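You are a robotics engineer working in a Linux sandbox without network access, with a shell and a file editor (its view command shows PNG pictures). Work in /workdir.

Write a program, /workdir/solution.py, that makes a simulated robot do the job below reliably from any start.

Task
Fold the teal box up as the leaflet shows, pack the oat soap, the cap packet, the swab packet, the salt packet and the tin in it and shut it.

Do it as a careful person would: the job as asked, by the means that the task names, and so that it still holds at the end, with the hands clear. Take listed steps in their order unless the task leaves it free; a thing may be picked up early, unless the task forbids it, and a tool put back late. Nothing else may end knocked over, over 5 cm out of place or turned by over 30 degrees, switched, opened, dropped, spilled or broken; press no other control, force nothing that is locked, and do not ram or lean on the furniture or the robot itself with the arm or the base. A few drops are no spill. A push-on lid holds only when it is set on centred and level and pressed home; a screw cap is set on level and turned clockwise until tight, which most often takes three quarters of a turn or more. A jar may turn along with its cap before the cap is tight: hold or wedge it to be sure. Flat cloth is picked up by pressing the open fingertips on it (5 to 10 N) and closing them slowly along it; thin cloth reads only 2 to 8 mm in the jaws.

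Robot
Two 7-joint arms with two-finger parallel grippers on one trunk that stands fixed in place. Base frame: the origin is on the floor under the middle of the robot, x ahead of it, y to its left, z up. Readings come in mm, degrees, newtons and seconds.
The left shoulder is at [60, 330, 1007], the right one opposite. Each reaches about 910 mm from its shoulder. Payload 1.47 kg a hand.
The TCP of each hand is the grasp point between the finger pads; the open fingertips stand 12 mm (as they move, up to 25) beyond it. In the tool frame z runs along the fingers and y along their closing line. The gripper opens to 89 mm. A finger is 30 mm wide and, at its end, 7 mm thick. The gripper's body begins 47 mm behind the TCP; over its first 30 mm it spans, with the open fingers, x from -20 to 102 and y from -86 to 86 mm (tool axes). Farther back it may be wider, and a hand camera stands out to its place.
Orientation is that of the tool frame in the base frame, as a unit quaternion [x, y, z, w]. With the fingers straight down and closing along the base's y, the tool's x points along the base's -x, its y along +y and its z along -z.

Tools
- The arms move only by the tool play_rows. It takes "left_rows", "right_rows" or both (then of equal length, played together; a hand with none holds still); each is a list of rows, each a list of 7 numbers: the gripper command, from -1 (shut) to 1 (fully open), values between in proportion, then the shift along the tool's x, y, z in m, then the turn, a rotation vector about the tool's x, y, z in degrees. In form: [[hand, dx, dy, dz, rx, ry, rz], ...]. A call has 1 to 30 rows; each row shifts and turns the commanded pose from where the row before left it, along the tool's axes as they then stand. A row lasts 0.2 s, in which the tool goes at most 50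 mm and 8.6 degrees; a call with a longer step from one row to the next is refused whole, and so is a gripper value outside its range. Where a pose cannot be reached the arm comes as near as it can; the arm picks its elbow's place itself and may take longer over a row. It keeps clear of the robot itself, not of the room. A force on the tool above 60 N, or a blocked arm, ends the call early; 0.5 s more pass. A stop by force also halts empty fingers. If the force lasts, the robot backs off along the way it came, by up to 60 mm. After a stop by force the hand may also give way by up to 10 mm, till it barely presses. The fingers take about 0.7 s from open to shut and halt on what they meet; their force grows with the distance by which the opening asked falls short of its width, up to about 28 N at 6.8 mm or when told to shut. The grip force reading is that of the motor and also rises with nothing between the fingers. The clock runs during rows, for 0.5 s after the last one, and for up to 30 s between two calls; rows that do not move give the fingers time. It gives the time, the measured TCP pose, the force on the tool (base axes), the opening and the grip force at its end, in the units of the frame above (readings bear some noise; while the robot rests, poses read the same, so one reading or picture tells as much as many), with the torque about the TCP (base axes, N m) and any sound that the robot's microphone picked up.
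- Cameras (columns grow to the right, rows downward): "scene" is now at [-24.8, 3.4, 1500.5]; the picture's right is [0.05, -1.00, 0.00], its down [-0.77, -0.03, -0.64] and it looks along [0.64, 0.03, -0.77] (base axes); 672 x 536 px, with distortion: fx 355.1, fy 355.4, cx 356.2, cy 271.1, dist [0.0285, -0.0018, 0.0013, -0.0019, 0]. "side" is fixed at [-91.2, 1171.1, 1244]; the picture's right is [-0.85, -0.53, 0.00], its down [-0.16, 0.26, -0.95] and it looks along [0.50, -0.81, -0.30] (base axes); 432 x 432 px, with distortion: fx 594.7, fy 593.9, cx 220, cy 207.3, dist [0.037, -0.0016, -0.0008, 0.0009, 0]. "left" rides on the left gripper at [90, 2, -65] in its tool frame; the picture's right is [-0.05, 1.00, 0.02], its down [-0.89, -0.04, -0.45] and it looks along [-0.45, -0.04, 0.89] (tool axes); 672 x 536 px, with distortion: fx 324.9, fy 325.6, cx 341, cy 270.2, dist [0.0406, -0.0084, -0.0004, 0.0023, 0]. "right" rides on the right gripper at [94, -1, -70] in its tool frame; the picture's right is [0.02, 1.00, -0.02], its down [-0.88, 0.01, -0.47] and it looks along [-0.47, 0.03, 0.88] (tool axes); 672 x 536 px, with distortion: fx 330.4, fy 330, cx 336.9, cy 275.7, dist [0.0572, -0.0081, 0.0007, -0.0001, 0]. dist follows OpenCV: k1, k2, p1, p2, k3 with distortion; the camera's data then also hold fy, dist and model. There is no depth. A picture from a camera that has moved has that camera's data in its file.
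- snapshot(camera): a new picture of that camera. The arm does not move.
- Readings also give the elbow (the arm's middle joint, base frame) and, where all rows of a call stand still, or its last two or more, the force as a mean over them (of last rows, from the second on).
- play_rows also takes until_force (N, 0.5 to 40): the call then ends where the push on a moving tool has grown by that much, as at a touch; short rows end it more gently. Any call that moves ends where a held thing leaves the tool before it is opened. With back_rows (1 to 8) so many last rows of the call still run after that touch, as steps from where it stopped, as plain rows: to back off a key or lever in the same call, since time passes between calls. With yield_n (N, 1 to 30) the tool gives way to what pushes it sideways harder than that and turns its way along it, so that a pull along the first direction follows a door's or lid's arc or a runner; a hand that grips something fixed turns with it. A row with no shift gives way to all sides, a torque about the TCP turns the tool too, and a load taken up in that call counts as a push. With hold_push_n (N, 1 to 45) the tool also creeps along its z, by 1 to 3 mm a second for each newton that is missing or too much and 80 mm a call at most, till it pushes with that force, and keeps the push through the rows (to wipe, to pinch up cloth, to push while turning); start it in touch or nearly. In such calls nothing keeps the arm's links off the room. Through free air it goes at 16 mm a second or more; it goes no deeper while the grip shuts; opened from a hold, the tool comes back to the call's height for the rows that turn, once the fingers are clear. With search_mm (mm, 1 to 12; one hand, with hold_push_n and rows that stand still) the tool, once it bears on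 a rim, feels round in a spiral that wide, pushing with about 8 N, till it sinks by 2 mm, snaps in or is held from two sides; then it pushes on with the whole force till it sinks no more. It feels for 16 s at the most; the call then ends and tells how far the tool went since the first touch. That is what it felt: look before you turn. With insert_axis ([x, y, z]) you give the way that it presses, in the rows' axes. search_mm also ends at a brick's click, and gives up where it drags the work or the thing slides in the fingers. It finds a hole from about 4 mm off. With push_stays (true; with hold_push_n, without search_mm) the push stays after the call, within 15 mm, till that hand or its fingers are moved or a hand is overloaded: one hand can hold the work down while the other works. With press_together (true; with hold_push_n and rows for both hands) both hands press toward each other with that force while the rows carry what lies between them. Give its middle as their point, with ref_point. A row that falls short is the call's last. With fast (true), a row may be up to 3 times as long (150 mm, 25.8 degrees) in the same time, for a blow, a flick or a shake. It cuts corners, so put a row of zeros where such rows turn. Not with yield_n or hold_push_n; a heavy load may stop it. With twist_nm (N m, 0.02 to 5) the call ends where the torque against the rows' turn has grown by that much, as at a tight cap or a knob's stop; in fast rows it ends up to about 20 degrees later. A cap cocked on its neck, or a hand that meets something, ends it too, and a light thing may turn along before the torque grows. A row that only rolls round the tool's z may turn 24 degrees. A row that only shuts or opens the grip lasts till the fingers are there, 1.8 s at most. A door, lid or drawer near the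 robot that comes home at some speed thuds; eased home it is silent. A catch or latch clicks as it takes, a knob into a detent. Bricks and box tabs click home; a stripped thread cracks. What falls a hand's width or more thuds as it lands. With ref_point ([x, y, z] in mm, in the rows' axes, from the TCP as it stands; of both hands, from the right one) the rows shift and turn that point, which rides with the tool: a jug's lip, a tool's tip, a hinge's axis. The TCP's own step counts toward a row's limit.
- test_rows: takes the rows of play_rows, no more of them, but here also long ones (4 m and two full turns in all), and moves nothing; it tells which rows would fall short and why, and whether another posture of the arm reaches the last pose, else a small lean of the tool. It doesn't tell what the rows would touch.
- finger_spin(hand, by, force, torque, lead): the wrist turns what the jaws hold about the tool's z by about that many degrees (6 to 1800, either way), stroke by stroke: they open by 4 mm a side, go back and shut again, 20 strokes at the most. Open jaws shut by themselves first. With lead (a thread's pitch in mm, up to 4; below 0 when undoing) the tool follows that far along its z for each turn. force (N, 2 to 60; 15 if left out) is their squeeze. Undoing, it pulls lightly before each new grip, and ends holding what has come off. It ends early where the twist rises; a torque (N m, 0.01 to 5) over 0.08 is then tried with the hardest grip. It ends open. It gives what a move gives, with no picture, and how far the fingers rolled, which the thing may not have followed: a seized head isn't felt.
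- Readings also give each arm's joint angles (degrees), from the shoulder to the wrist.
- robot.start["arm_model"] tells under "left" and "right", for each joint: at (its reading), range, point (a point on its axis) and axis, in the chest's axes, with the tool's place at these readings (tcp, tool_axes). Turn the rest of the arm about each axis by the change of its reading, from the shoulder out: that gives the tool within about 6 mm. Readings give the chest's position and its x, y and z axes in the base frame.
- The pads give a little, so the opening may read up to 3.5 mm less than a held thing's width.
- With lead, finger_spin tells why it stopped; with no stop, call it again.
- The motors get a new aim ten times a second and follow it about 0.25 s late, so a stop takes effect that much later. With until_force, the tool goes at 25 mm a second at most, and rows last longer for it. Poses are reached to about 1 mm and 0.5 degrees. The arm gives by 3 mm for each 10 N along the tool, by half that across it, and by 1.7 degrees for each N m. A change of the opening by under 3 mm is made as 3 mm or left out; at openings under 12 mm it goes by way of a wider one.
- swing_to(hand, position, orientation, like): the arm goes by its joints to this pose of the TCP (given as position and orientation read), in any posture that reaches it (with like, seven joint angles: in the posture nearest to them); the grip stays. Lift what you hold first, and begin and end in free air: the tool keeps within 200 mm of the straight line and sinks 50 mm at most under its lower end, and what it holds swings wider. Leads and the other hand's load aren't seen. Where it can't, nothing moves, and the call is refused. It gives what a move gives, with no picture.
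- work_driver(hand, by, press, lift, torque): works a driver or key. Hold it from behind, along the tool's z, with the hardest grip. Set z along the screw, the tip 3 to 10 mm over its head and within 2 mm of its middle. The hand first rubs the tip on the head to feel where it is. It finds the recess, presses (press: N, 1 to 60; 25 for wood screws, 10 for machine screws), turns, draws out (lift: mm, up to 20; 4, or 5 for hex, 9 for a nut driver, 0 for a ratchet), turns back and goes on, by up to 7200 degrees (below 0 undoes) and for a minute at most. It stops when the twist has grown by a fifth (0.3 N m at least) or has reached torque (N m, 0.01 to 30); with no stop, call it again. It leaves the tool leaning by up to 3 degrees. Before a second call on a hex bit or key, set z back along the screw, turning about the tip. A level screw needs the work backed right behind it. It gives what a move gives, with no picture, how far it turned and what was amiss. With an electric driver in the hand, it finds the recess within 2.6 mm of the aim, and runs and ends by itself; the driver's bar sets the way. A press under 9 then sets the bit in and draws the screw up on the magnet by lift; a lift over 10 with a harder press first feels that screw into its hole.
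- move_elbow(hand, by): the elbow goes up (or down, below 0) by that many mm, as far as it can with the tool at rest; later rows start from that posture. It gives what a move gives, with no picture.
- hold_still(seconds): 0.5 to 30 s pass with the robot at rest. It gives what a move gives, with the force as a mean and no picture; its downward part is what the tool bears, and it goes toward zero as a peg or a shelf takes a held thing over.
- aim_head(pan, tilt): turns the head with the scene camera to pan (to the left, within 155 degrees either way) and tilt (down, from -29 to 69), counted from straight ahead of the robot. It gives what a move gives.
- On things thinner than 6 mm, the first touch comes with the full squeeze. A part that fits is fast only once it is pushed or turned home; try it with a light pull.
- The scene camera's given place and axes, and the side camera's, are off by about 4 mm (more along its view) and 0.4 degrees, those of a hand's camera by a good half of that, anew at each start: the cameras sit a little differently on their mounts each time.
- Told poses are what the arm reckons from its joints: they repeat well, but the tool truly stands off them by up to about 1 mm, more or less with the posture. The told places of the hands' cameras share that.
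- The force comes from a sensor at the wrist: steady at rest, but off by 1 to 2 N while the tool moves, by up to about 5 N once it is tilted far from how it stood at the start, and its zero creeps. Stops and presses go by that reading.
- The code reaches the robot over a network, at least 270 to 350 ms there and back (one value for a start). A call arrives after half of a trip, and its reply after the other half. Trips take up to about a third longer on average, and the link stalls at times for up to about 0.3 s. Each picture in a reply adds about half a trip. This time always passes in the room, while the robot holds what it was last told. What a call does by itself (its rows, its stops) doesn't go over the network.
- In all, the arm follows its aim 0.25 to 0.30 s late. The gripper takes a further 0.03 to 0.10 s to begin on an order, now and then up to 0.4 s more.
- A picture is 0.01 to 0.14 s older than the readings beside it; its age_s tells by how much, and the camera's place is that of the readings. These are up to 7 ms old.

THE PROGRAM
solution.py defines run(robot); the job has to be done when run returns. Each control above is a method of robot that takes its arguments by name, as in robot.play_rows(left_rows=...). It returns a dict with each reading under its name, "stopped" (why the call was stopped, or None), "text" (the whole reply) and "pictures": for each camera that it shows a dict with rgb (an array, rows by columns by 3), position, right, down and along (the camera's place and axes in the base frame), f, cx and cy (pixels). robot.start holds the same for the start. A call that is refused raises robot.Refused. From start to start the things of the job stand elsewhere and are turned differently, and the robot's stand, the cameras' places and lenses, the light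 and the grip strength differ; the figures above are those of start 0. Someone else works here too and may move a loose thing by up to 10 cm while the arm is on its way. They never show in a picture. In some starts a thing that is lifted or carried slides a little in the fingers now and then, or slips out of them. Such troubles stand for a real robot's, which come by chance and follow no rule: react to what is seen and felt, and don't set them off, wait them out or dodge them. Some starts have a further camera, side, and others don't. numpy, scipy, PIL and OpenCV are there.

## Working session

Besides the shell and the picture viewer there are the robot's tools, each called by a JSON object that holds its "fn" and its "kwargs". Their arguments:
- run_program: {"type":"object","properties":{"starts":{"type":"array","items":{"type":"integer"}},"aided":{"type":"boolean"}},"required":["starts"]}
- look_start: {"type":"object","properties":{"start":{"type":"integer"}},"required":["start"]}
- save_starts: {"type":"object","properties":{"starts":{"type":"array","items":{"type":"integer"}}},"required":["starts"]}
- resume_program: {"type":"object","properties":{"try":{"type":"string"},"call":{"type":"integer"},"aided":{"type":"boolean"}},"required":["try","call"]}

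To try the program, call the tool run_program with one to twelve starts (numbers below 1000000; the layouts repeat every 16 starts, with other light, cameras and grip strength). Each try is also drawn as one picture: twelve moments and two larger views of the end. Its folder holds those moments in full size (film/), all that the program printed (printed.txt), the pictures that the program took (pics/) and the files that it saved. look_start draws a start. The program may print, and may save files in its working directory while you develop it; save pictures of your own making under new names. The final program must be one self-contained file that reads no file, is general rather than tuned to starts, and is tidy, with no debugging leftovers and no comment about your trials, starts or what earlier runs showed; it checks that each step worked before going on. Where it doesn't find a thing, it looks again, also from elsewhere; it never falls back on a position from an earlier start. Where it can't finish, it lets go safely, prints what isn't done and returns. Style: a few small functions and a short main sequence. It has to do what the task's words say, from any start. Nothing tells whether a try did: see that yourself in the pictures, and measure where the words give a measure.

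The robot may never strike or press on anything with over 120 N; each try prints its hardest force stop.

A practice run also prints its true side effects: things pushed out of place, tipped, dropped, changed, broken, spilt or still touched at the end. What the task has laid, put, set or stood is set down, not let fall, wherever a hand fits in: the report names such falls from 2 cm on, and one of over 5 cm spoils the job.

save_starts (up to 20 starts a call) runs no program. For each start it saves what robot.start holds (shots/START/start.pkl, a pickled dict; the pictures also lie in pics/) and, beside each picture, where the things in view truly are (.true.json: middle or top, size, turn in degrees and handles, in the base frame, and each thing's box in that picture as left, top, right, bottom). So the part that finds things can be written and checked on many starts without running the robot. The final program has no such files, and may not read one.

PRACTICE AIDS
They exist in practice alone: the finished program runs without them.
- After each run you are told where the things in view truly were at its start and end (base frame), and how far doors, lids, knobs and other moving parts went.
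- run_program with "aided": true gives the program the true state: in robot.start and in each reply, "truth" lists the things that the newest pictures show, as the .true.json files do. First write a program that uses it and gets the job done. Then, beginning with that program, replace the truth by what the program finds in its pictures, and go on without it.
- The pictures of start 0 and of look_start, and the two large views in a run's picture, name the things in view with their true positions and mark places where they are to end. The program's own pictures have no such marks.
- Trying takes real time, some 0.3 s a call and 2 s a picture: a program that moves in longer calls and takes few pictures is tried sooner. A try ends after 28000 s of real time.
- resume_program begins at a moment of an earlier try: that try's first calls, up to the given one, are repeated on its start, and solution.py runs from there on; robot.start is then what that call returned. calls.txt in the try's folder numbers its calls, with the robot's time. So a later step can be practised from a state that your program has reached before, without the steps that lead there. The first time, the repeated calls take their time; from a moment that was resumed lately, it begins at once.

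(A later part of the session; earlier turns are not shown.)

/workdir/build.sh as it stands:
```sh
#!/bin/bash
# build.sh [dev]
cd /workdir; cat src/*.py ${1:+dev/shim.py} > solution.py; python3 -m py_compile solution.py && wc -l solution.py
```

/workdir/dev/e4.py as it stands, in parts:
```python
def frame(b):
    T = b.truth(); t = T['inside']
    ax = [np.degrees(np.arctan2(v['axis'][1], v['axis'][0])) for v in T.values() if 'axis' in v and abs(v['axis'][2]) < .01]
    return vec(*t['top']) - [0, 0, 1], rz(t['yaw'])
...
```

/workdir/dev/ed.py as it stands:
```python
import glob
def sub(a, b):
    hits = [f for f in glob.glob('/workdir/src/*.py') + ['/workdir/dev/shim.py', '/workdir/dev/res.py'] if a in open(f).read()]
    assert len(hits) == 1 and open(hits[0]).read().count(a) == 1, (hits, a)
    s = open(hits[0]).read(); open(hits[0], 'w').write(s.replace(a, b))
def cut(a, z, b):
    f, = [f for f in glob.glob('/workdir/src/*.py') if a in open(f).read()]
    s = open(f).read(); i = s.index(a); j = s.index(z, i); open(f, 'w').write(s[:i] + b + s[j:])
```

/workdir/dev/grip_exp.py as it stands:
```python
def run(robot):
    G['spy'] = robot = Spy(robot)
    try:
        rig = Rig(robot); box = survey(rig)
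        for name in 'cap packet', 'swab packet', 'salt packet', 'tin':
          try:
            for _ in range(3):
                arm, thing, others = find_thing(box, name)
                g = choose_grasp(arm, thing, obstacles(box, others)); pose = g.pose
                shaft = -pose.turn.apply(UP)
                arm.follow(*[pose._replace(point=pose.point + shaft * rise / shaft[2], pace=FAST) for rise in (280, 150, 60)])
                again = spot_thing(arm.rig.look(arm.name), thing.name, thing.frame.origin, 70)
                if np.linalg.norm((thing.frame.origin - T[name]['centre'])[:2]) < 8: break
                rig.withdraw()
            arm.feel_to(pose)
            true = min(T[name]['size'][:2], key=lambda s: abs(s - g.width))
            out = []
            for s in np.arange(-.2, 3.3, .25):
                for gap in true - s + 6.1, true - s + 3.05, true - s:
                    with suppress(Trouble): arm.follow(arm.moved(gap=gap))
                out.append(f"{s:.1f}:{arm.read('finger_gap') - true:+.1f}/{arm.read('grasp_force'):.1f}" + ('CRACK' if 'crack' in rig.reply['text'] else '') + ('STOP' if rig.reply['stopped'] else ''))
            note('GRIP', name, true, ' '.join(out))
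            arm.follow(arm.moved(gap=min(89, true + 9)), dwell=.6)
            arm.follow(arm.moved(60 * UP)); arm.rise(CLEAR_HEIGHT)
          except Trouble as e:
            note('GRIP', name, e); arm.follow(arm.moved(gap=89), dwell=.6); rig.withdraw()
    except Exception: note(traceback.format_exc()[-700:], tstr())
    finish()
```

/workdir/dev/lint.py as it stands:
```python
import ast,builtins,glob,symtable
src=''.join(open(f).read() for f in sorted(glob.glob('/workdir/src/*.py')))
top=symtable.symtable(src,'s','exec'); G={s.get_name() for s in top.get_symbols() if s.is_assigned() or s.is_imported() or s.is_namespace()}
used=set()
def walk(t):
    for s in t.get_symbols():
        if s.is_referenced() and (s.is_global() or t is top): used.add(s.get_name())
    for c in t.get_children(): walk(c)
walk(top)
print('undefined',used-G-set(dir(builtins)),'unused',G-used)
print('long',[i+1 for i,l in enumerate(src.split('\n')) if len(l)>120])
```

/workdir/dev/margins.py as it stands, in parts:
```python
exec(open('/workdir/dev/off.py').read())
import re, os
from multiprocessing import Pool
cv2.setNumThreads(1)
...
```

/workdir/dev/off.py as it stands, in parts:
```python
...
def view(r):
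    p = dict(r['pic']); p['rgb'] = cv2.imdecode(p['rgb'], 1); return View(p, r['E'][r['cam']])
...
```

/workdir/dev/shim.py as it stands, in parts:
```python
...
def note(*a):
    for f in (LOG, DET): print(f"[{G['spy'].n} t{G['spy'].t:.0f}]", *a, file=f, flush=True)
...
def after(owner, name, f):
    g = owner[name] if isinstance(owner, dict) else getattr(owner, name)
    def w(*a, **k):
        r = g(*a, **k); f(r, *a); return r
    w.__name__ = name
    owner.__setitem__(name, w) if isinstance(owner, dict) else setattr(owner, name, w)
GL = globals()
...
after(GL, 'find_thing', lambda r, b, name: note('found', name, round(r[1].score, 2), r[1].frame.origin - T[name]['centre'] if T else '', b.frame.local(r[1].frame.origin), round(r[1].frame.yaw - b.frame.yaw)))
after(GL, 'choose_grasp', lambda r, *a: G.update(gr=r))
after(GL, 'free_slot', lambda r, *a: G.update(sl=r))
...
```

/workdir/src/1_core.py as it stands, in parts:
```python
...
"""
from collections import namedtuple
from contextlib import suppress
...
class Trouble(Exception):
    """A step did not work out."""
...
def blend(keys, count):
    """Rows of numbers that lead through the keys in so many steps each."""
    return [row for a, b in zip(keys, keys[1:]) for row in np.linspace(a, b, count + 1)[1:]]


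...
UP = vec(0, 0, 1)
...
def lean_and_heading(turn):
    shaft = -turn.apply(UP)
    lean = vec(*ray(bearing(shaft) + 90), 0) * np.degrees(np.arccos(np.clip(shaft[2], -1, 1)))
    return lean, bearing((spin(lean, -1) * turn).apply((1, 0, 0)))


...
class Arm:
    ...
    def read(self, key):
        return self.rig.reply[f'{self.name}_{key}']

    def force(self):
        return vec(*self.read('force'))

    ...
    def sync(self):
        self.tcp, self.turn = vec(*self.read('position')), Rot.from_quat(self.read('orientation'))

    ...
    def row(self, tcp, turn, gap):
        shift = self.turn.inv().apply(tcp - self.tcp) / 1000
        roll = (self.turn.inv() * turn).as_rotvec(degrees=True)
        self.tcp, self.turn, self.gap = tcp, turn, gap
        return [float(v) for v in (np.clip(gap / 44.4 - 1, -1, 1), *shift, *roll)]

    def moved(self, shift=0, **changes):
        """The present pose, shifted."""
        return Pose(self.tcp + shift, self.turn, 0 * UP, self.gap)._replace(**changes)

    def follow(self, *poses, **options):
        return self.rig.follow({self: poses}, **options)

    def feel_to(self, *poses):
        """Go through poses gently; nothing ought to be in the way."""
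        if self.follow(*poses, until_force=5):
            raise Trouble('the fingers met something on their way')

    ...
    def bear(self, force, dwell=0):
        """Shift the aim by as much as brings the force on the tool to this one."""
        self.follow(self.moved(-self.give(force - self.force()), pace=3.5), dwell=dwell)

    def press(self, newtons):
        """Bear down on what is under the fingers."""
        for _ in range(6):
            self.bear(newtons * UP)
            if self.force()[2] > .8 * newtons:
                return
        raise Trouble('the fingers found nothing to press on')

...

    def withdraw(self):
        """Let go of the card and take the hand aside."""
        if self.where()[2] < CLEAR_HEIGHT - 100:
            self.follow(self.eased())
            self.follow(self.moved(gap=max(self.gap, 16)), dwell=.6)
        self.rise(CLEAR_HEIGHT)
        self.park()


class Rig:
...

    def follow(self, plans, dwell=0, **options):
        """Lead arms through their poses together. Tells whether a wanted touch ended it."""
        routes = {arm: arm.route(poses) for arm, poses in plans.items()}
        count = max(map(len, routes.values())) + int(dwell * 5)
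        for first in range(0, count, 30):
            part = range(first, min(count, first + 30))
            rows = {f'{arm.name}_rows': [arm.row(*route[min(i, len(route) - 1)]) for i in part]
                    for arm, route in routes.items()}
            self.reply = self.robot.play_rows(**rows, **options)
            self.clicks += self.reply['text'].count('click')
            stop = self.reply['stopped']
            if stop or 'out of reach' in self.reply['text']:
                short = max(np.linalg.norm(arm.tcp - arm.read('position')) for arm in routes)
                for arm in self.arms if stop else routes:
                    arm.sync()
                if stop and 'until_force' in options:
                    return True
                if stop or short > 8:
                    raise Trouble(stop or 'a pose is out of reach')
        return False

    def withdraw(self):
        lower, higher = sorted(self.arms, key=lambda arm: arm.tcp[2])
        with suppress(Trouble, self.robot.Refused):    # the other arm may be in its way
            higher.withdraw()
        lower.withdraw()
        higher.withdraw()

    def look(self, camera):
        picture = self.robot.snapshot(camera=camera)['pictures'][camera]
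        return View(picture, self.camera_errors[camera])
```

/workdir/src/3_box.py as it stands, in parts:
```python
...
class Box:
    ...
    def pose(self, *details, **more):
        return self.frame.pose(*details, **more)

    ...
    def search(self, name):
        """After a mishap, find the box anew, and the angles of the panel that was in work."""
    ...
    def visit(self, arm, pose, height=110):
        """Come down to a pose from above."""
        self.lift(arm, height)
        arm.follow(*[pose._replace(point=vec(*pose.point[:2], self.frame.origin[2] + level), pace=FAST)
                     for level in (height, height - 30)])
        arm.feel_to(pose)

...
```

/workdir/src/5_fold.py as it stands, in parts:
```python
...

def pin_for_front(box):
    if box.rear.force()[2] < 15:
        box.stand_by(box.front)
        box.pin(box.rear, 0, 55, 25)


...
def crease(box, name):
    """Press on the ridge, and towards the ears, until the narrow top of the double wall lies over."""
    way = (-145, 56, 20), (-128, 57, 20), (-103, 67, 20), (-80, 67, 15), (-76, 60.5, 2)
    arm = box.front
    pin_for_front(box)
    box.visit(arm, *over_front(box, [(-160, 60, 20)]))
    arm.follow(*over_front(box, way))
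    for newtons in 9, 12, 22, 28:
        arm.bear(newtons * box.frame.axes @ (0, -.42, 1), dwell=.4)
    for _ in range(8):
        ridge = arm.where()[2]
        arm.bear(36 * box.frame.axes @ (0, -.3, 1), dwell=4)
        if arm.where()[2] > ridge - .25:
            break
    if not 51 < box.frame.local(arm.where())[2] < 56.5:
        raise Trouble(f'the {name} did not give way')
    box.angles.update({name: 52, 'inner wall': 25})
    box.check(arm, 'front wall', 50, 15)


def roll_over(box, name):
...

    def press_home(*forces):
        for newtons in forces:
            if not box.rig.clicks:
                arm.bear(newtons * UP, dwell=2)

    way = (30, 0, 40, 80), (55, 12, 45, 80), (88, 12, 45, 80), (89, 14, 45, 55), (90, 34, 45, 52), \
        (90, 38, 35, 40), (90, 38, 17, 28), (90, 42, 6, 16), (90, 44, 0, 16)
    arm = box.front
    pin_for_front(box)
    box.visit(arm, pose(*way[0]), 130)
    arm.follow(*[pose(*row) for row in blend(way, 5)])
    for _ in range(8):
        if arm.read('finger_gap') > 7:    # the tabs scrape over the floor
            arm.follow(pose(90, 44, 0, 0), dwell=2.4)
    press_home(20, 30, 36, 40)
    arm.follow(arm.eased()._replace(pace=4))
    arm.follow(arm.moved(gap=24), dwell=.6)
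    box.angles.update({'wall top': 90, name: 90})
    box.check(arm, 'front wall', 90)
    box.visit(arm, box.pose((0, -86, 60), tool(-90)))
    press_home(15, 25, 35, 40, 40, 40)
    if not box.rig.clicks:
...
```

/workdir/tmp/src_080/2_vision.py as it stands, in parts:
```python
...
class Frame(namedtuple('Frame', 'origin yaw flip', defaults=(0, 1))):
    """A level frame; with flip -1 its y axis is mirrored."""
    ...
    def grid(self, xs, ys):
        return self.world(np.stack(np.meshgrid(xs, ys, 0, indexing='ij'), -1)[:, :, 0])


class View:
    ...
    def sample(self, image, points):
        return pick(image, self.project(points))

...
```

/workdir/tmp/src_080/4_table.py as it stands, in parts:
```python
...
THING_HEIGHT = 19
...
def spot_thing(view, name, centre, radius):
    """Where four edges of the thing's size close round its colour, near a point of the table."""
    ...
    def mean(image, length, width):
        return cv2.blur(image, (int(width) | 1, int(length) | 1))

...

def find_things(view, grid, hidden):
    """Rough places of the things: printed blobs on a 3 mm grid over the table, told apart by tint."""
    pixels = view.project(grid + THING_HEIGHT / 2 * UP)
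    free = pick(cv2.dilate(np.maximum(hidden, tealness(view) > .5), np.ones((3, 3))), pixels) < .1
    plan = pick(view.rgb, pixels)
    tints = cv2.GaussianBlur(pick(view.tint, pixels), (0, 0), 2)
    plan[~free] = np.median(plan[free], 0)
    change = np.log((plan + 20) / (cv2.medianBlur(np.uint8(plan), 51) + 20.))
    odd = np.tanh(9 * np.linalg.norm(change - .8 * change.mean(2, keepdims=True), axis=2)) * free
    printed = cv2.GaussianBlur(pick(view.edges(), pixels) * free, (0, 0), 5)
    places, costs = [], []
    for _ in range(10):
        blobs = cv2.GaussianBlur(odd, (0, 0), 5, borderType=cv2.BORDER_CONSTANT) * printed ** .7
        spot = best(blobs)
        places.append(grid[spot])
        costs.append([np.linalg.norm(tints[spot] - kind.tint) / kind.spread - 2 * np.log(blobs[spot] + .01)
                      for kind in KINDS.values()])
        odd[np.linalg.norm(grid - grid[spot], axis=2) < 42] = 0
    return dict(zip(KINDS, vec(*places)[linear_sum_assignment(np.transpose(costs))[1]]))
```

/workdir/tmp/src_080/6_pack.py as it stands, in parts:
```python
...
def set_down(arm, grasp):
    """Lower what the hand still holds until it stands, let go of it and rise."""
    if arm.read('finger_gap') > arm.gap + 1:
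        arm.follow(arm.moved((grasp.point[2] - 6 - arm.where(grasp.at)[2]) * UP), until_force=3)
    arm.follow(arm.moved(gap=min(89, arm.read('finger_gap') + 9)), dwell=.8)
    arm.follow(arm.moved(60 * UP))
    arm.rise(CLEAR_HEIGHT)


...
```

```bash
cd /workdir && rm tmp/widths.pkl; python3 - <<'E'
exec(open('/workdir/dev/ed.py').read())
sub('''def find_things(view, grid, hidden):''','''def outer_width(view, top, width):
    """A thing's width along the y of its top, where a printed border may have passed for its edge."""
    reaches, outer = width / 2 + np.arange(-4, 4, .25), 0
    for side in 1, -1:
        profile = view.sample(view.rgb, top.grid(range(-12, 13), side * reaches)).mean(0)
        change = np.linalg.norm(np.gradient(np.log(profile + 20), axis=0), axis=1)
        outer += reaches[change >= .35 * change.max()].max()
    return outer if outer > width + 1.5 else width


def find_things(view, grid, hidden):''')
sub('''    again = spot_thing(arm.rig.look(arm.name), thing.name, thing.frame.origin, 70)
''','''    view = arm.rig.look(arm.name)
    again = spot_thing(view, thing.name, thing.frame.origin, 70)
''')
sub('''    arm.feel_to(pose)
    for gap in np.arange(width - 4, width - 15, -3.5):
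        arm.follow(arm.moved(gap=gap), dwell=.8)
        if abs(arm.read('finger_gap') - width) < 10 and arm.read('finger_gap') > gap + 1.5:
            return
    raise Trouble(f'the jaws missed the {thing.name}')
''','''    width = outer_width(view, Frame(again.frame.origin + THING_HEIGHT * UP, lean_and_heading(pose.turn)[1]), width)
    arm.feel_to(pose)
    for squeeze in np.arange(3.5, 13, 3.05):    # by the least steps: a hard grip crushes a packet
        arm.follow(arm.moved(gap=width - squeeze), dwell=.8)
        if arm.read('grasp_force') > 1.7:
            return
    raise Trouble(f'the jaws missed the {thing.name}')
''')
sub("if arm.read('finger_gap') > arm.gap + 1:","if arm.read('grasp_force') > 1:")
E
grep -n -B1 -A1 'left the tool' runs/081_start313/log.txt runs/081_start318/log.txt | cut -c1-260 | head -40; grep -c 'roll_over.*left the tool' runs/0[78]*/log.txt | grep -v ':0'
```

```text
runs/081_start313/log.txt-53-[326 t694] ===== roll_over inner wall
runs/081_start313/log.txt:54:[329 t709]   !! ['persist', 'roll_over'] stopped in row 26 (right hand): the held thing left the tool; the commanded pose is now the measured one
runs/081_start313/log.txt:55:[329 t709] PRINT A step went wrong: stopped in row 26 (right hand): the held thing left the tool; the commanded pose is now the measured one. | fS=88 fFE=90 fBE=90 FW=85 WT=69 IW=58 nS=91 nFE=91 nBE=89 ['roll_over', 'follow', 'foll
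runs/081_start313/log.txt:56:[332 t715]   !! ['withdraw', 'rise'] stopped in row 7 (right hand): the held thing left the tool; the commanded pose is now the measured one
runs/081_start313/log.txt-57-[347 t738] locate 0.04 645 [ 0.3 -7.6] -0.5 err [-0.2  5.8  0.2] 0.4 0
--
runs/081_start313/log.txt-64-[381 t799] locate 0.0 512 [ 0.1 -0.2] -0.0 err [-0.2  4.8  0.2] 0.5 0
runs/081_start313/log.txt:65:[384 t816]   !! ['persist', 'roll_over'] stopped in row 30 (right hand): the held thing left the tool; the commanded pose is now the measured one
runs/081_start313/log.txt:66:[384 t816] PRINT A step went wrong: stopped in row 30 (right hand): the held thing left the tool; the commanded pose is now the measured one. | fS=88 fFE=90 fBE=89 FW=88 WT=54 IW=95 BW=3 nS=91 nFE=90 nBE=88 ['roll_over', 'follow', 
runs/081_start313/log.txt-67-[402 t844] locate 0.06 661 [-4.4 -6.5] -0.4 err [-0.6  3.7  0.2] -0.1 0
--
runs/081_start318/log.txt-64-[377 t810] ===== roll_over inner wall
runs/081_start318/log.txt:65:[381 t829]   !! ['persist', 'roll_over'] stopped in row 7 (right hand): the held thing left the tool; the commanded pose is now the measured one
runs/081_start318/log.txt:66:[381 t829] PRINT A step went wrong: stopped in row 7 (right hand): the held thing left the tool; the commanded pose is now the measured one. | fS=88 fFE=90 fBE=88 FW=89 WT=87 IW=81 nS=90 nFE=90 nBE=89 ['roll_over', 'follow', 'follo
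runs/081_start318/log.txt-67-[399 t859] locate 0.0 827 [1.9 1.8] -0.1 err [-0.7 -1.5 -0.4] -0.5 0
--
runs/081_start318/log.txt-113-[659 t1426] slot [  0. -28.   0.] -90
runs/081_start318/log.txt:114:[664 t1441]   !! ['move_thing', 'carry'] stopped in row 3 (left hand): the held thing left the tool; the commanded pose is now the measured one
runs/081_start318/log.txt:115:[667 t1448] PRINT A step went wrong: stopped in row 3 (left hand): the held thing left the tool; the commanded pose is now the measured one. | fBE=88 BW=30 fW=95 FL=49 nBE=89 nW=94 ['pack', 'move_thing', 'move_thing', 'carry', 'fo
runs/081_start318/log.txt-116-[677 t1463] locate 0.0 822 [1.3 2.3] -0.1 err [-0.4 -1.  -0.4] 0.4 0
--
runs/081_start318/log.txt-131-[740 t1608] slot [ 45. -26.   0.] 0
runs/081_start318/log.txt:132:[746 t1630]   !! ['move_thing', 'carry'] stopped in row 21 (left hand): the held thing left the tool; the commanded pose is now the measured one
runs/081_start318/log.txt:133:[749 t1637] PRINT A step went wrong: stopped in row 21 (left hand): the held thing left the tool; the commanded pose is now the measured one. | fS=89 fBE=88 BW=30 fW=95 FL=49 nS=90 nBE=89 nW=94 ['pack', 'move_thing', 'move_thing',
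runs/081_start318/log.txt-134-[759 t1651] locate 0.0 826 [1.3 2.4] -0.4 err [-0.3 -1.1 -0.4] 0.3 0
runs/071_start207/log.txt:1
runs/076_start216/log.txt:1
runs/081_start313/log.txt:2
runs/081_start318/log.txt:1
```

```bash
cd /workdir && for r in 081_start313 081_start318 081_start305; do awk '/===== roll_over/{f=1} /===== fold_up far wing/{f=0} f' runs/$r/detail.txt | sed -E 's/ q\[[^]]*\]//; s/ (fS|nS|fFE|nFE|fBE|nBE)=[-0-9?]*//g; s/\(array.*//' | cut -c1-170 | head -42; echo; done
```

```text
[326 t694] ===== roll_over inner wall
327 t699 roll_over/visit R [ -0.1 -99.3 118.2] F[-0.8 2.1 2.1] g80 FW=52 WT=51 IW=28 
328 t703 visit/feel_to R [ -0.7 -98.5 44.8] F[-0.9 2.6 1.8] g80 FW=52 WT=51 IW=28 
[329 t709]   !! ['persist', 'roll_over'] stopped in row 26 (right hand): the held thing left the tool; the commanded pose is now the measured one
329 t709 persist/roll_over R [ -0.4 -72.2 26.1] F[-0.6 2.4 3. ] g38 FW=85 WT=69 IW=58 
[329 t709] PRINT A step went wrong: stopped in row 26 (right hand): the held thing left the tool; the commanded pose is now the measured one. | FW=85 WT=69 IW=58 ['roll_o
330 t711 withdraw/withdraw R [ 0.1 -71.3 26.8] F[-0.7 1.2 1.1] g26 FW=88 WT=76 IW=70 
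331 t712 withdraw/withdraw R [ 0.2 -71.3 26.8] F[-0.9 1.1 1.4] g26 FW=88 WT=76 IW=70 
[332 t715]   !! ['withdraw', 'rise'] stopped in row 7 (right hand): the held thing left the tool; the commanded pose is now the measured one
332 t715 withdraw/rise R [ 0.2 -70.5 238.4] F[-0.5 2.5 1.7] g27 BW=2 
333 t716 withdraw/withdraw L [ 2.6 46.9 9.2] F[-0.1 0.5 0.2] g0 BW=2 LID=-2 
334 t718 withdraw/withdraw L [ 2.6 46.7 9.4] F[-0.1 0.4 0.9] g16 BW=2 
335 t720 withdraw/rise L [ 2.7 47.4 249.7] F[-0.2 0.4 0. ] g16 FW=49 WT=45 IW=47 
336 t724 park/settle L [-127.5 675.2 298.9] F[-0. 0.5 0.1] g16 FW=49 WT=45 IW=47 
338 t728 park/settle R [ -69.8 -444.1 298.8] F[ 0. -0.1 0.4] g28 FW=49 WT=45 IW=47 
341 t732 stand_by/settle R [ 0.3 -139.4 239.7] F[-0.6 0.1 0. ] g28 FW=49 WT=45 IW=47 
343 t736 stand_by/settle L [ 0.3 290.9 240.2] F[-0.2 0.3 0.4] g16 FW=49 WT=45 IW=47 LID=-2 
[347 t738] locate 0.04 645 [ 0.3 -7.6] -0.5 err [-0.2  5.8  0.2] 0.4 0
[347 t738] measure front wall 55.5 | FW=49 WT=45 IW=47 LID=-2
[347 t738] measure wall top 58.5 | FW=49 WT=45 IW=47 LID=-2
[347 t738] measure inner wall 25.5 | FW=49 WT=45 IW=47 LID=-2
[350 t738] locate 0.05 660 [0. 0.] 0.0 err [-0.2  5.7  0.2] 0.4 0
351 t744 stand_by/settle R [ 0.1 -139.9 239.8] F[-0.4 0.4 0. ] g28 FW=49 WT=45 IW=47 LID=-2 
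353 t747 stand_by/settle L [ 0.4 290.3 240.2] F[-0.2 0.4 0.3] g16 FW=49 WT=45 IW=47 LID=-2 
[357 t748] locate 0.05 657 [-0.  -0.2] 0.0 err [-0.2  5.9  0.2] 0.4 0
358 t753 stand_by/settle L [ -0.4 404.8 240.4] F[-0.2 0.2 0. ] g16 FW=49 WT=45 IW=47 LID=-2 
360 t758 draw_near/visit R [-84.4 28.7 79.2] F[-0.4 0.1 0.2] g36 FW=49 WT=45 IW=47 BW=3 
361 t761 visit/feel_to R [-84. 29.2 28.8] F[-0.8 -0.3 0.3] g36 FW=49 WT=45 IW=47 BW=3 
362 t763 look_over/draw_near R [-84.4 29. 29.5] F[-0.5 -0.1 0. ] g2 FW=49 WT=45 IW=47 BW=3 
363 t767 look_over/draw_near R [-75.1 73.1 29.5] F[-0.4 -0.1 0.3] g2 FW=49 WT=45 IW=47 BW=3 
364 t769 look_over/draw_near R [-75.2 72.8 29.5] F[-0.7 -0. 0.3] g36 FW=49 WT=45 IW=47 BW=3 
365 t771 lift/rise R [-84.8 28.9 129.4] F[-0.5 0.2 0.5] g36 FW=49 WT=45 IW=47 BW=3 
366 t774 overlook/stand_by R [ -0.1 -139.5 241. ] F[-0.9 0.2 0.3] g36 FW=49 WT=45 IW=47 LID=-2 
367 t777 stand_by/settle R [ -0.2 -140.2 240.1] F[-0.6 -0.2 0.1] g36 FW=49 WT=45 IW=47 LID=-2 
369 t781 stand_by/settle L [ 0.1 290. 240.3] F[-0.3 0.5 0.1] g16 FW=49 WT=45 IW=47 LID=-2 
[373 t782] locate 0.06 659 [ 0.2 -0.3] -0.0 err [-0.2  5.5  0.2] 0.5 0
374 t786 stand_by/settle R [ 0.2 -255.3 240.2] F[-0.7 0.1 0.1] g36 FW=49 WT=45 IW=47 LID=-2 
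376 t792 pin/visit L [-1.1 40.8 87.3] F[-0.5 0.6 -0.2] g0 FW=49 IW=47 BW=3 
377 t795 visit/feel_to L [-1.1 40.4 15.9] F[-0.2 0.5 0. ] g0 FW=49 IW=47 BW=3 
378 t798 press/bear L [-2.4 42.2 7.6] F[-1.2 -0.5 17.4] g0 FW=49 IW=47 BW=3 
379 t799 press/bear L [-2.5 42.4 7.6] F[-1.7 0.7 31.7] g0 FW=49 IW=47 BW=3 
[381 t799] locate 0.0 512 [ 0.1 -0.2] -0.0 err [-0.2  4.8  0.2] 0.5 0

[377 t810] ===== roll_over inner wall
378 t816 roll_over/visit R [ 0.6 -99.3 117.6] F[ 0.6 0.4 -0.1] g80 FW=52 WT=52 IW=24 
379 t819 visit/feel_to R [ 0.4 -98.3 42.5] F[0.6 0.3 0. ] g80 FW=52 WT=52 IW=24 
380 t827 persist/roll_over R [ 0.3 -80.8 22.2] F[ -5. -12.2 14.1] g30 FW=90 WT=91 IW=60 
[381 t829]   !! ['persist', 'roll_over'] stopped in row 7 (right hand): the held thing left the tool; the commanded pose is now the measured one
381 t829 persist/roll_over R [ 1.6 -82.4 18.5] F[-0.5 -1.7 0. ] g14 FW=89 WT=87 IW=81 
[381 t829] PRINT A step went wrong: stopped in row 7 (right hand): the held thing left the tool; the commanded pose is now the measured one. | FW=89 WT=87 IW=81 ['roll_ov
382 t830 withdraw/withdraw R [ 2. -82.5 18.5] F[-0.6 1.7 0.8] g14 FW=89 WT=87 IW=81 
383 t832 withdraw/withdraw R [ 1.4 -83.3 18.3] F[ 0.3 0.4 -0.5] g16 FW=89 WT=86 IW=78 
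384 t835 withdraw/rise R [ 1.2 -82.7 259.8] F[ 0.1 0.4 -0.9] g16 FW=52 IW=44 
385 t837 park/settle R [ -33.5 -446. 310.6] F[-0. 0.2 -0.7] g16 FW=52 IW=44 
387 t840 withdraw/withdraw L [-1.4 43.1 7.3] F[0.1 0.2 0.6] g0 FW=52 IW=44 
388 t842 withdraw/withdraw L [-1. 42.2 8. ] F[ 1.4 -1.1 1.3] g16 FW=52 IW=44 
389 t844 withdraw/rise L [ -2.4 43.7 259.4] F[-0.3 -0.5 -1.2] g16 WT=53 IW=44 
390 t848 park/settle L [-159.8 667.2 310.5] F[ 0.4 -0.5 -0.5] g16 WT=53 IW=44 
393 t853 stand_by/settle R [ 0.9 -139.2 239.8] F[ 0.1 0.4 -0.9] g16 FW=52 WT=53 IW=44 
395 t857 stand_by/settle L [ -0.6 290.9 240. ] F[ 0.2 -0.7 -0.7] g16 FW=52 WT=53 IW=44 
[399 t859] locate 0.0 827 [1.9 1.8] -0.1 err [-0.7 -1.5 -0.4] -0.5 0
[399 t859] measure front wall 52.5 | FW=52 WT=53 IW=44
[399 t859] measure wall top 67.5 | FW=52 WT=53 IW=44
[399 t859] measure inner wall 25.5 | FW=52 WT=53 IW=44
[402 t859] locate 0.0 825 [-0.2 -0.6] -0.0 err [-0.6 -0.9 -0.4] -0.4 0
403 t866 stand_by/settle R [ 0.3 -139.7 239.9] F[-0. 0.3 -0.8] g16 FW=52 WT=53 IW=44 
405 t870 stand_by/settle L [ -0.1 289.7 240. ] F[ 0.5 -0.2 -0.8] g16 FW=52 WT=53 IW=44 
[409 t871] locate 0.0 831 [0.1 0. ] 0.0 err [-0.7 -0.9 -0.4] -0.5 0
410 t876 stand_by/settle R [ 0.1 -255.3 239.5] F[ 0.1 0.3 -0.8] g16 FW=52 WT=53 IW=44 
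412 t881 pin/visit L [-1.8 41.1 86.7] F[ 0.2 -0.6 -0.7] g0 FW=52 IW=44 
413 t885 visit/feel_to L [-1.6 41.2 15.5] F[ 0.3 -0.7 -0.8] g0 FW=52 IW=44 
414 t887 press/bear L [-4.3 42.8 6.9] F[-2.2 0.5 18.6] g0 FW=52 IW=44 
415 t888 press/bear L [-4.3 42.9 6.7] F[-1.7 -0.6 31. ] g0 FW=52 IW=44 
[417 t888] locate 0.0 564 [-0.1 -1.4] -0.0 err [-0.6  0.4 -0.4] -0.4 0
418 t894 roll_over/visit R [ -0.2 -98.8 118.9] F[ 0.6 0.2 -0.1] g80 FW=52 WT=53 IW=44 
419 t898 visit/feel_to R [ -0.2 -99. 44.6] F[ 0.8 0.4 -0.3] g80 FW=52 WT=53 IW=44 
420 t904 persist/roll_over R [ 0.2 -76.2 20.7] F[ 0.5 -0.6 1.4] g26 FW=90 WT=82 IW=66 
421 t907 persist/roll_over R [ 0.7 -80.9 13.4] F[-2.4 -1.3 7.8] g16 FW=89 WT=90 IW=77 
422 t911 persist/roll_over R [ 0.6 -83.3 13.3] F[-1.3 3.5 7.3] g12 FW=89 WT=78 IW=95 
423 t914 persist/roll_over R [ 0.7 -86. 12.8] F[-1.3 -0.1 9.3] g6 FW=90 WT=76 IW=105 
424 t918 press_home/bear R [ 0.7 -85.9 12.6] F[-1.4 -1. 16.9] g6 FW=90 WT=76 IW=104 
425 t921 press_home/bear R [ 0.8 -86. 12.3] F[-0.1 -1. 28. ] g6 FW=90 WT=78 IW=102 
426 t924 press_home/bear R [ 0.8 -85.9 12.1] F[-2.1 -0.6 32.5] g6 FW=90 WT=81 IW=100 
427 t928 press_home/bear R [ 0.9 -85.8 11.7] F[-0.2 0.3 36.5] g6 FW=90 WT=84 IW=97 
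428 t929 persist/roll_over R [ 0.9 -85.8 11.6] F[2.7 2.1 5.9] g6 FW=90 WT=84 IW=96 

[268 t582] ===== roll_over inner wall
269 t587 roll_over/visit R [ 0.8 -99.1 116.4] F[ 0.2 -0.2 -0.1] g80 FW=52 WT=52 IW=21 
270 t590 visit/feel_to R [ 0.7 -99.4 42.6] F[-0.4 -0.1 0.3] g80 FW=52 WT=52 IW=21 
271 t597 persist/roll_over R [ 0.7 -76.5 18.1] F[0.2 1.2 1.2] g28 FW=88 WT=64 IW=89 
272 t600 persist/roll_over R [ 1.3 -80.9 10.1] F[-0.8 2.3 5. ] g16 FW=89 WT=80 IW=91 
273 t604 persist/roll_over R [ 1.3 -83.4 10.1] F[-2.5 5.5 4.7] g6 FW=90 WT=74 IW=106 
274 t607 press_home/bear R [ 1.2 -83.3 9.9] F[ 0.2 -1.1 19.6] g6 FW=90 WT=76 IW=105 
275 t610 press_home/bear R [ 1.3 -83.4 9.7] F[-1.3 0.8 24.7] g6 FW=90 WT=77 IW=103 
276 t614 press_home/bear R [ 1.4 -83.4 9.6] F[-0.2 -0.4 36.4] g6 FW=90 WT=78 IW=102 
277 t617 press_home/bear R [ 1.4 -83.2 9.3] F[-0.1 -0.8 39.1] g6 FW=90 WT=80 IW=100 
278 t619 persist/roll_over R [ 1.4 -83.2 9.2] F[2.6 1. 5.4] g6 FW=90 WT=81 IW=99 
279 t620 persist/roll_over R [ -2.2 -83.6 5.7] F[ 0.2 -0.1 0.5] g24 FW=90 WT=81 IW=98 
280 t622 lift/rise R [ -2.5 -83.7 110.5] F[-0.1 -0. 0.4] g24 FW=90 WT=81 IW=98 
282 t625 lift/rise R [ -3.8 -84.3 169.5] F[ 0.5 -0.1 0.1] g24 FW=90 WT=81 IW=98 
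[283 t625] measure front wall 91.5 | FW=90 WT=81 IW=98
284 t630 roll_over/visit R [ 0.6 -86.7 77.1] F[0.2 0.4 0.7] g0 FW=90 WT=81 IW=98 
285 t631 visit/feel_to R [ 0.1 -87. 57.1] F[0. 0.6 0.5] g0 FW=90 WT=81 IW=98 
[286 t635]   !! ['press_home', 'bear'] heard: click, click
286 t635 press_home/bear R [ 0.3 -86.5 54.9] F[-0.5 -0.2 9. ] g0 FW=90 WT=88 IW=92 
```

```bash
cd /workdir && grep -h -A7 'hold_ridge/feel_to' runs/081_start333/detail.txt | sed -E 's/ q\[[^]]*\]//; s/ (fS|nS|fFE|nFE|fBE|nBE)=[-0-9?]*//g' | cut -c1-150 | head -40; echo; grep -h 'hold_ridge/feel_to' runs/08[01]*/detail.txt | grep -o 'F\[[^]]*\]' | tr '\n' ' '; echo; grep -h -A3 'tuck_flap/rock' runs/080_start2{12,30,41}/detail.txt | grep -B1 press | sed -E 's/ g0.*//'
```

```text
482 t1013 hold_ridge/feel_to R [ 1.4 -91.8 59.9] F[ 2.3 -1.2 -0.4] g0 FW=90 WT=87 IW=92 (array([-0.1, -0.4, -0.2]), -0.1, 0)
483 t1014 press/bear R [ 0.2 -93.3 53.9] F[ 2.5 -0.9 -1. ] g0 FW=90 WT=87 IW=92 (array([-0.1, -0.4, -0.2]), -0.1, 0)
484 t1016 press/bear R [ -0.3 -94.9 50.3] F[ 1.4 -1.3 3.6] g0 FW=90 WT=87 IW=92 (array([-0.1, -0.4, -0.2]), -0.1, 0)
485 t1017 press/bear R [ 0.5 -96.5 49. ] F[ 1.3 -2. 11.1] g0 FW=90 WT=87 IW=92 (array([-0.1, -0.4, -0.2]), -0.1, 0)
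486 t1018 press/bear R [ 0.5 -97.8 48.4] F[ 0.1 -1.5 13.2] g0 FW=90 WT=87 IW=92 (array([-0.1, -0.4, -0.2]), -0.1, 0)
[489 t1018] locate 0.02 734 [-0.2  0. ] -0.2 err [ 0.1 -0.5 -0.2] 0.0 0
490 t1023 swing_up/visit L [-79.3 215.2 80.9] F[-0.3 -0.2 0.9] g36 FW=90 WT=87 IW=92 nW=95 (array([ 0.1, -0.5, -0.2]), 0.0, 0)
491 t1026 visit/feel_to L [-79.6 214.8 18.9] F[-0.4 -0. 1. ] g36 FW=90 WT=87 IW=92 FL=48 nW=95 (array([ 0.1, -0.5, -0.2]), 0.0, 0)
--
674 t1429 hold_ridge/feel_to R [ -0.4 -91.1 59.6] F[ 2.2 -1. -0.9] g0 FW=90 WT=87 IW=92 FL=48 (array([-0.7, -1.1, -0.2]), -0.3, 0)
675 t1430 press/bear R [ -0.2 -93. 55.7] F[ 2.2 -1.2 -0.5] g0 FW=90 WT=87 IW=92 FL=48 (array([-0.7, -1.1, -0.2]), -0.3, 0)
676 t1432 press/bear R [ -1.3 -94.3 52.2] F[ 2.4 -1.2 -0.4] g0 FW=90 WT=87 IW=92 FL=48 (array([-0.7, -1.1, -0.2]), -0.3, 0)
677 t1433 press/bear R [ -0.8 -95.7 50.1] F[ 1.3 -1.3 4. ] g0 FW=90 WT=87 IW=92 FL=48 (array([-0.7, -1.1, -0.2]), -0.3, 0)
678 t1435 press/bear R [ 0. -97.3 49.1] F[ 1.1 -2. 7.1] g0 FW=90 WT=87 IW=92 FL=48 (array([-0.7, -1.1, -0.2]), -0.3, 0)
679 t1436 press/bear R [ 0.2 -97.8 48.8] F[ 0.8 -1.5 7.9] g0 FW=90 WT=87 IW=92 FL=48 (array([-0.7, -1.1, -0.2]), -0.3, 0)
680 t1437 press/bear R [ 0.7 -99.3 47.9] F[ 1.4 -1.1 6.1] g0 FW=90 WT=87 IW=92 FL=48 (array([-0.7, -1.1, -0.2]), -0.3, 0)
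[680 t1437] PRINT A step went wrong: the fingers found nothing to press on. | FW=90 WT=87 IW=92 FL=48 ['shut', 'hold_ridge', 'press']
--
711 t1495 hold_ridge/feel_to R [ -1.3 -91.3 59.8] F[ 2.4 -1.2 -0.9] g0 FW=90 WT=87 IW=92 FL=48 (array([ 0.5, -0.8, -0.2]), 0.1, 0)
712 t1496 press/bear R [ -1.6 -92.9 56.1] F[ 2.1 -1.4 -0.3] g0 FW=90 WT=87 IW=92 FL=48 (array([ 0.5, -0.8, -0.2]), 0.1, 0)
713 t1498 press/bear R [ -2.9 -93.7 51.6] F[ 2.2 -1.1 -0.6] g0 FW=90 WT=87 IW=92 FL=48 (array([ 0.5, -0.8, -0.2]), 0.1, 0)
714 t1499 press/bear R [ -1.7 -95.1 50.6] F[ 1.3 -1.5 3.8] g0 FW=90 WT=87 IW=92 FL=48 (array([ 0.5, -0.8, -0.2]), 0.1, 0)
715 t1501 press/bear R [ -1.5 -96.7 49.5] F[ 0.5 -1.6 8.8] g0 FW=90 WT=87 IW=92 FL=48 (array([ 0.5, -0.8, -0.2]), 0.1, 0)
[718 t1501] locate 0.07 628 [0.1 0.7] 0.6 err [ 0.3 -1.5 -0.2] -0.5 0
719 t1511 persist/shut L [ 0.1 234.6 93.8] F[-0.9 0.1 1.6] g0 FW=90 WT=87 IW=92 fW=94 FL=48 nW=95 (array([ 0.3, -1.5, -0.2]), -0.5, 0)
720 t1518 persist/shut L [ 0.2 93.1 63.6] F[-1.7 4.5 3.5] g0 FW=90 WT=87 IW=92 BW=90 LID=16 (array([ 0.3, -1.5, -0.2]), -0.5, 0)

F[0.2 0.2 0.5] F[ 0.1 -0.1 0.6] F[-0. -0.2 0.3] F[ 0.3 -0. 0.1] F[-1.1 0.9 -0.1] F[-0.8 1.2 0.3] F[-0.1 -0.9 -0.4] F[ 0.3 -1.2 -0.4] F[ 0.1 -0.9 -0.4] F[-0. -0.5 -0.4] F[-0.6 -0.9 -0.1] F[ 0.6 0. -0.5] F[ 0.6 -0.6 -0.3] F[0.1 0.2 0.3] F[-0.5 0.4 -0.1] F[ 0.7 -0.3 0. ] F[ 0.9 -0.3 0.5] F[-0.5 -0.1 -0.8] F[-0.3 -0.3 0.8] F[-0.3 0.1 0.9] F[0.5 0.4 0.4] F[-0.1 0.6 0.2] F[ 0. 0. -0.2] F[ 0.4 -0.1 0.1] F[ 0.3 -0.4 0.6] F[ 0.4 -0.6 0.8] F[ 1.2 0.9 -0.3] F[ 1.8 1.3 -0.4] F[ 0.4 0.4 -0.5] F[ 0.4 -0.7 -0.5] F[-0.5 0.2 -0.4] F[ 2.3 -1.2 -0.4] F[ 2.2 -1. -0.9] F[ 2.4 -1.2 -0.9] 
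705 t1476 tuck_flap/rock L [ 0.9 84.3 57.2] F[-0.1 1.3 2.2]
706 t1477 press/bear L [ 0.5 85.5 52.4] F[ 0.7 0.3 10.9]
707 t1478 press/bear L [ 0.5 86.5 52.1] F[-0.8 0.5 18.6]
--
657 t1427 tuck_flap/rock R [ 0.6 85.3 55.5] F[0.2 0.3 3. ]
658 t1429 press/bear R [ 0.6 85.1 55.2] F[-0.2 -0.7 15.5]
659 t1430 press/bear R [ 0.6 84.8 54.9] F[-1.4 -1. 19. ]
--
700 t1415 tuck_flap/rock L [-1.5 84.3 56.5] F[-0.2 -1. 3.2]
[701 t1417]   !! ['press', 'bear'] stops so far: 1
701 t1417 press/bear L [-2. 84.9 53.8] F[ 0.3 -1.7 11.3]
[702 t1418]   !! ['press', 'bear'] stops so far: 1
```

```bash
cd /workdir && python3 - <<'E'
exec(open('/workdir/dev/ed.py').read())
sub('''        for _ in range(6):
            self.bear(newtons * UP)
''','''        drift = self.force() * (1, 1, 0)
        for _ in range(6):
            self.bear(newtons * UP + drift)
''')
cut('''    def follow(self, plans, dwell=0, **options):''','''    def withdraw(self):
        lower,''','''    def follow(self, plans, dwell=0, heed_slips=True, **options):
        """Lead arms through their poses together. Tells whether a wanted touch ended it."""
        routes = {arm: arm.route(poses) for arm, poses in plans.items()}
        ahead = range(max(map(len, routes.values())) + int(dwell * 5))
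        while ahead:
            rows = {f'{arm.name}_rows': [arm.row(*route[min(i, len(route) - 1)]) for i in ahead[:30]]
                    for arm, route in routes.items()}
            self.reply = self.robot.play_rows(**rows, **options)
            self.clicks += self.reply['text'].count('click')
            stop, played = self.reply['stopped'], 30
            if stop or 'out of reach' in self.reply['text']:
                short = max(np.linalg.norm(arm.tcp - arm.read('position')) for arm in routes)
                for arm in self.arms if stop else routes:
                    arm.sync()
                if stop and 'until_force' in options:
                    return True
                if not heed_slips and (slip := re.search(r'row (\\d+).*left the tool', stop or '')):
                    played = max(1, int(slip[1]))
                elif stop or short > 8:
                    raise Trouble(stop or 'a pose is out of reach')
            ahead = ahead[played:]
        return False

''')
sub('from collections import namedtuple','import re\nfrom collections import namedtuple')
sub('''    def press_home(*forces):''','''    def close(rows, dwell=0):    # a panel that snaps away from a finger passes for a slip
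        box.rig.follow({arm: [pose(*row) for row in rows], box.rear: [box.rear.moved()]}, dwell, heed_slips=False)

    def press_home(*forces):''')
sub("    arm.follow(*[pose(*row) for row in blend(way, 5)])","    close(blend(way, 5))")
sub("arm.follow(pose(90, 44, 0, 0), dwell=2.4)","close([(90, 44, 0, 0)], 2.4)")
E
cat dev/ed.py; sed -n '/def follow(self, plans/,/def look/p' src/1_core.py; ./build.sh dev; python3 dev/lint.py
```

```text
import glob
def sub(a, b):
    hits = [f for f in glob.glob('/workdir/src/*.py') + ['/workdir/dev/shim.py', '/workdir/dev/res.py'] if a in open(f).read()]
    assert len(hits) == 1 and open(hits[0]).read().count(a) == 1, (hits, a)
    s = open(hits[0]).read(); open(hits[0], 'w').write(s.replace(a, b))
def cut(a, z, b):
    f, = [f for f in glob.glob('/workdir/src/*.py') if a in open(f).read()]
    s = open(f).read(); i = s.index(a); j = s.index(z, i); open(f, 'w').write(s[:i] + b + s[j:])
    def follow(self, plans, dwell=0, heed_slips=True, **options):
        """Lead arms through their poses together. Tells whether a wanted touch ended it."""
        routes = {arm: arm.route(poses) for arm, poses in plans.items()}
        ahead = range(max(map(len, routes.values())) + int(dwell * 5))
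        while ahead:
            rows = {f'{arm.name}_rows': [arm.row(*route[min(i, len(route) - 1)]) for i in ahead[:30]]
                    for arm, route in routes.items()}
            self.reply = self.robot.play_rows(**rows, **options)
            self.clicks += self.reply['text'].count('click')
            stop, played = self.reply['stopped'], 30
            if stop or 'out of reach' in self.reply['text']:
                short = max(np.linalg.norm(arm.tcp - arm.read('position')) for arm in routes)
                for arm in self.arms if stop else routes:
                    arm.sync()
                if stop and 'until_force' in options:
                    return True
                if not heed_slips and (slip := re.search(r'row (\d+).*left the tool', stop or '')):
                    played = max(1, int(slip[1]))
                elif stop or short > 8:
                    raise Trouble(stop or 'a pose is out of reach')
            ahead = ahead[played:]
        return False

    def withdraw(self):
        lower, higher = sorted(self.arms, key=lambda arm: arm.tcp[2])
        with suppress(Trouble, self.robot.Refused):    # the other arm may be in its way
            higher.withdraw()
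        lower.withdraw()
        higher.withdraw()

    def look(self, camera):
1463 solution.py
undefined set() unused {'run', 'mirrored'}
long []
```

```bash
cd /workdir && python3 - <<'E'
exec(open('/workdir/dev/ed.py').read())
sub("box.rear: [box.rear.moved()]}","box.rear: [pin]}")
sub('''    arm = box.front
    pin_for_front(box)
    box.visit(arm, pose(*way[0]), 130)''','''    pin_for_front(box)
    arm, pin = box.front, box.rear.moved()
    box.visit(arm, pose(*way[0]), 130)''')
sub("after(GL, 'choose_grasp'","after(GL, 'pick_up', lambda r, arm, t, p, w: note('grip', t.name, 'est', round(w, 1), 'asked', round(arm.gap, 1), 'gap', arm.read('finger_gap'), 'N', arm.read('grasp_force'), T and ('s', round(min(T[t.name]['size'][:2], key=lambda s: abs(s - w)) - arm.gap, 1))))\nafter(GL, 'choose_grasp'")
E
./build.sh dev
```

```text
1464 solution.py
```

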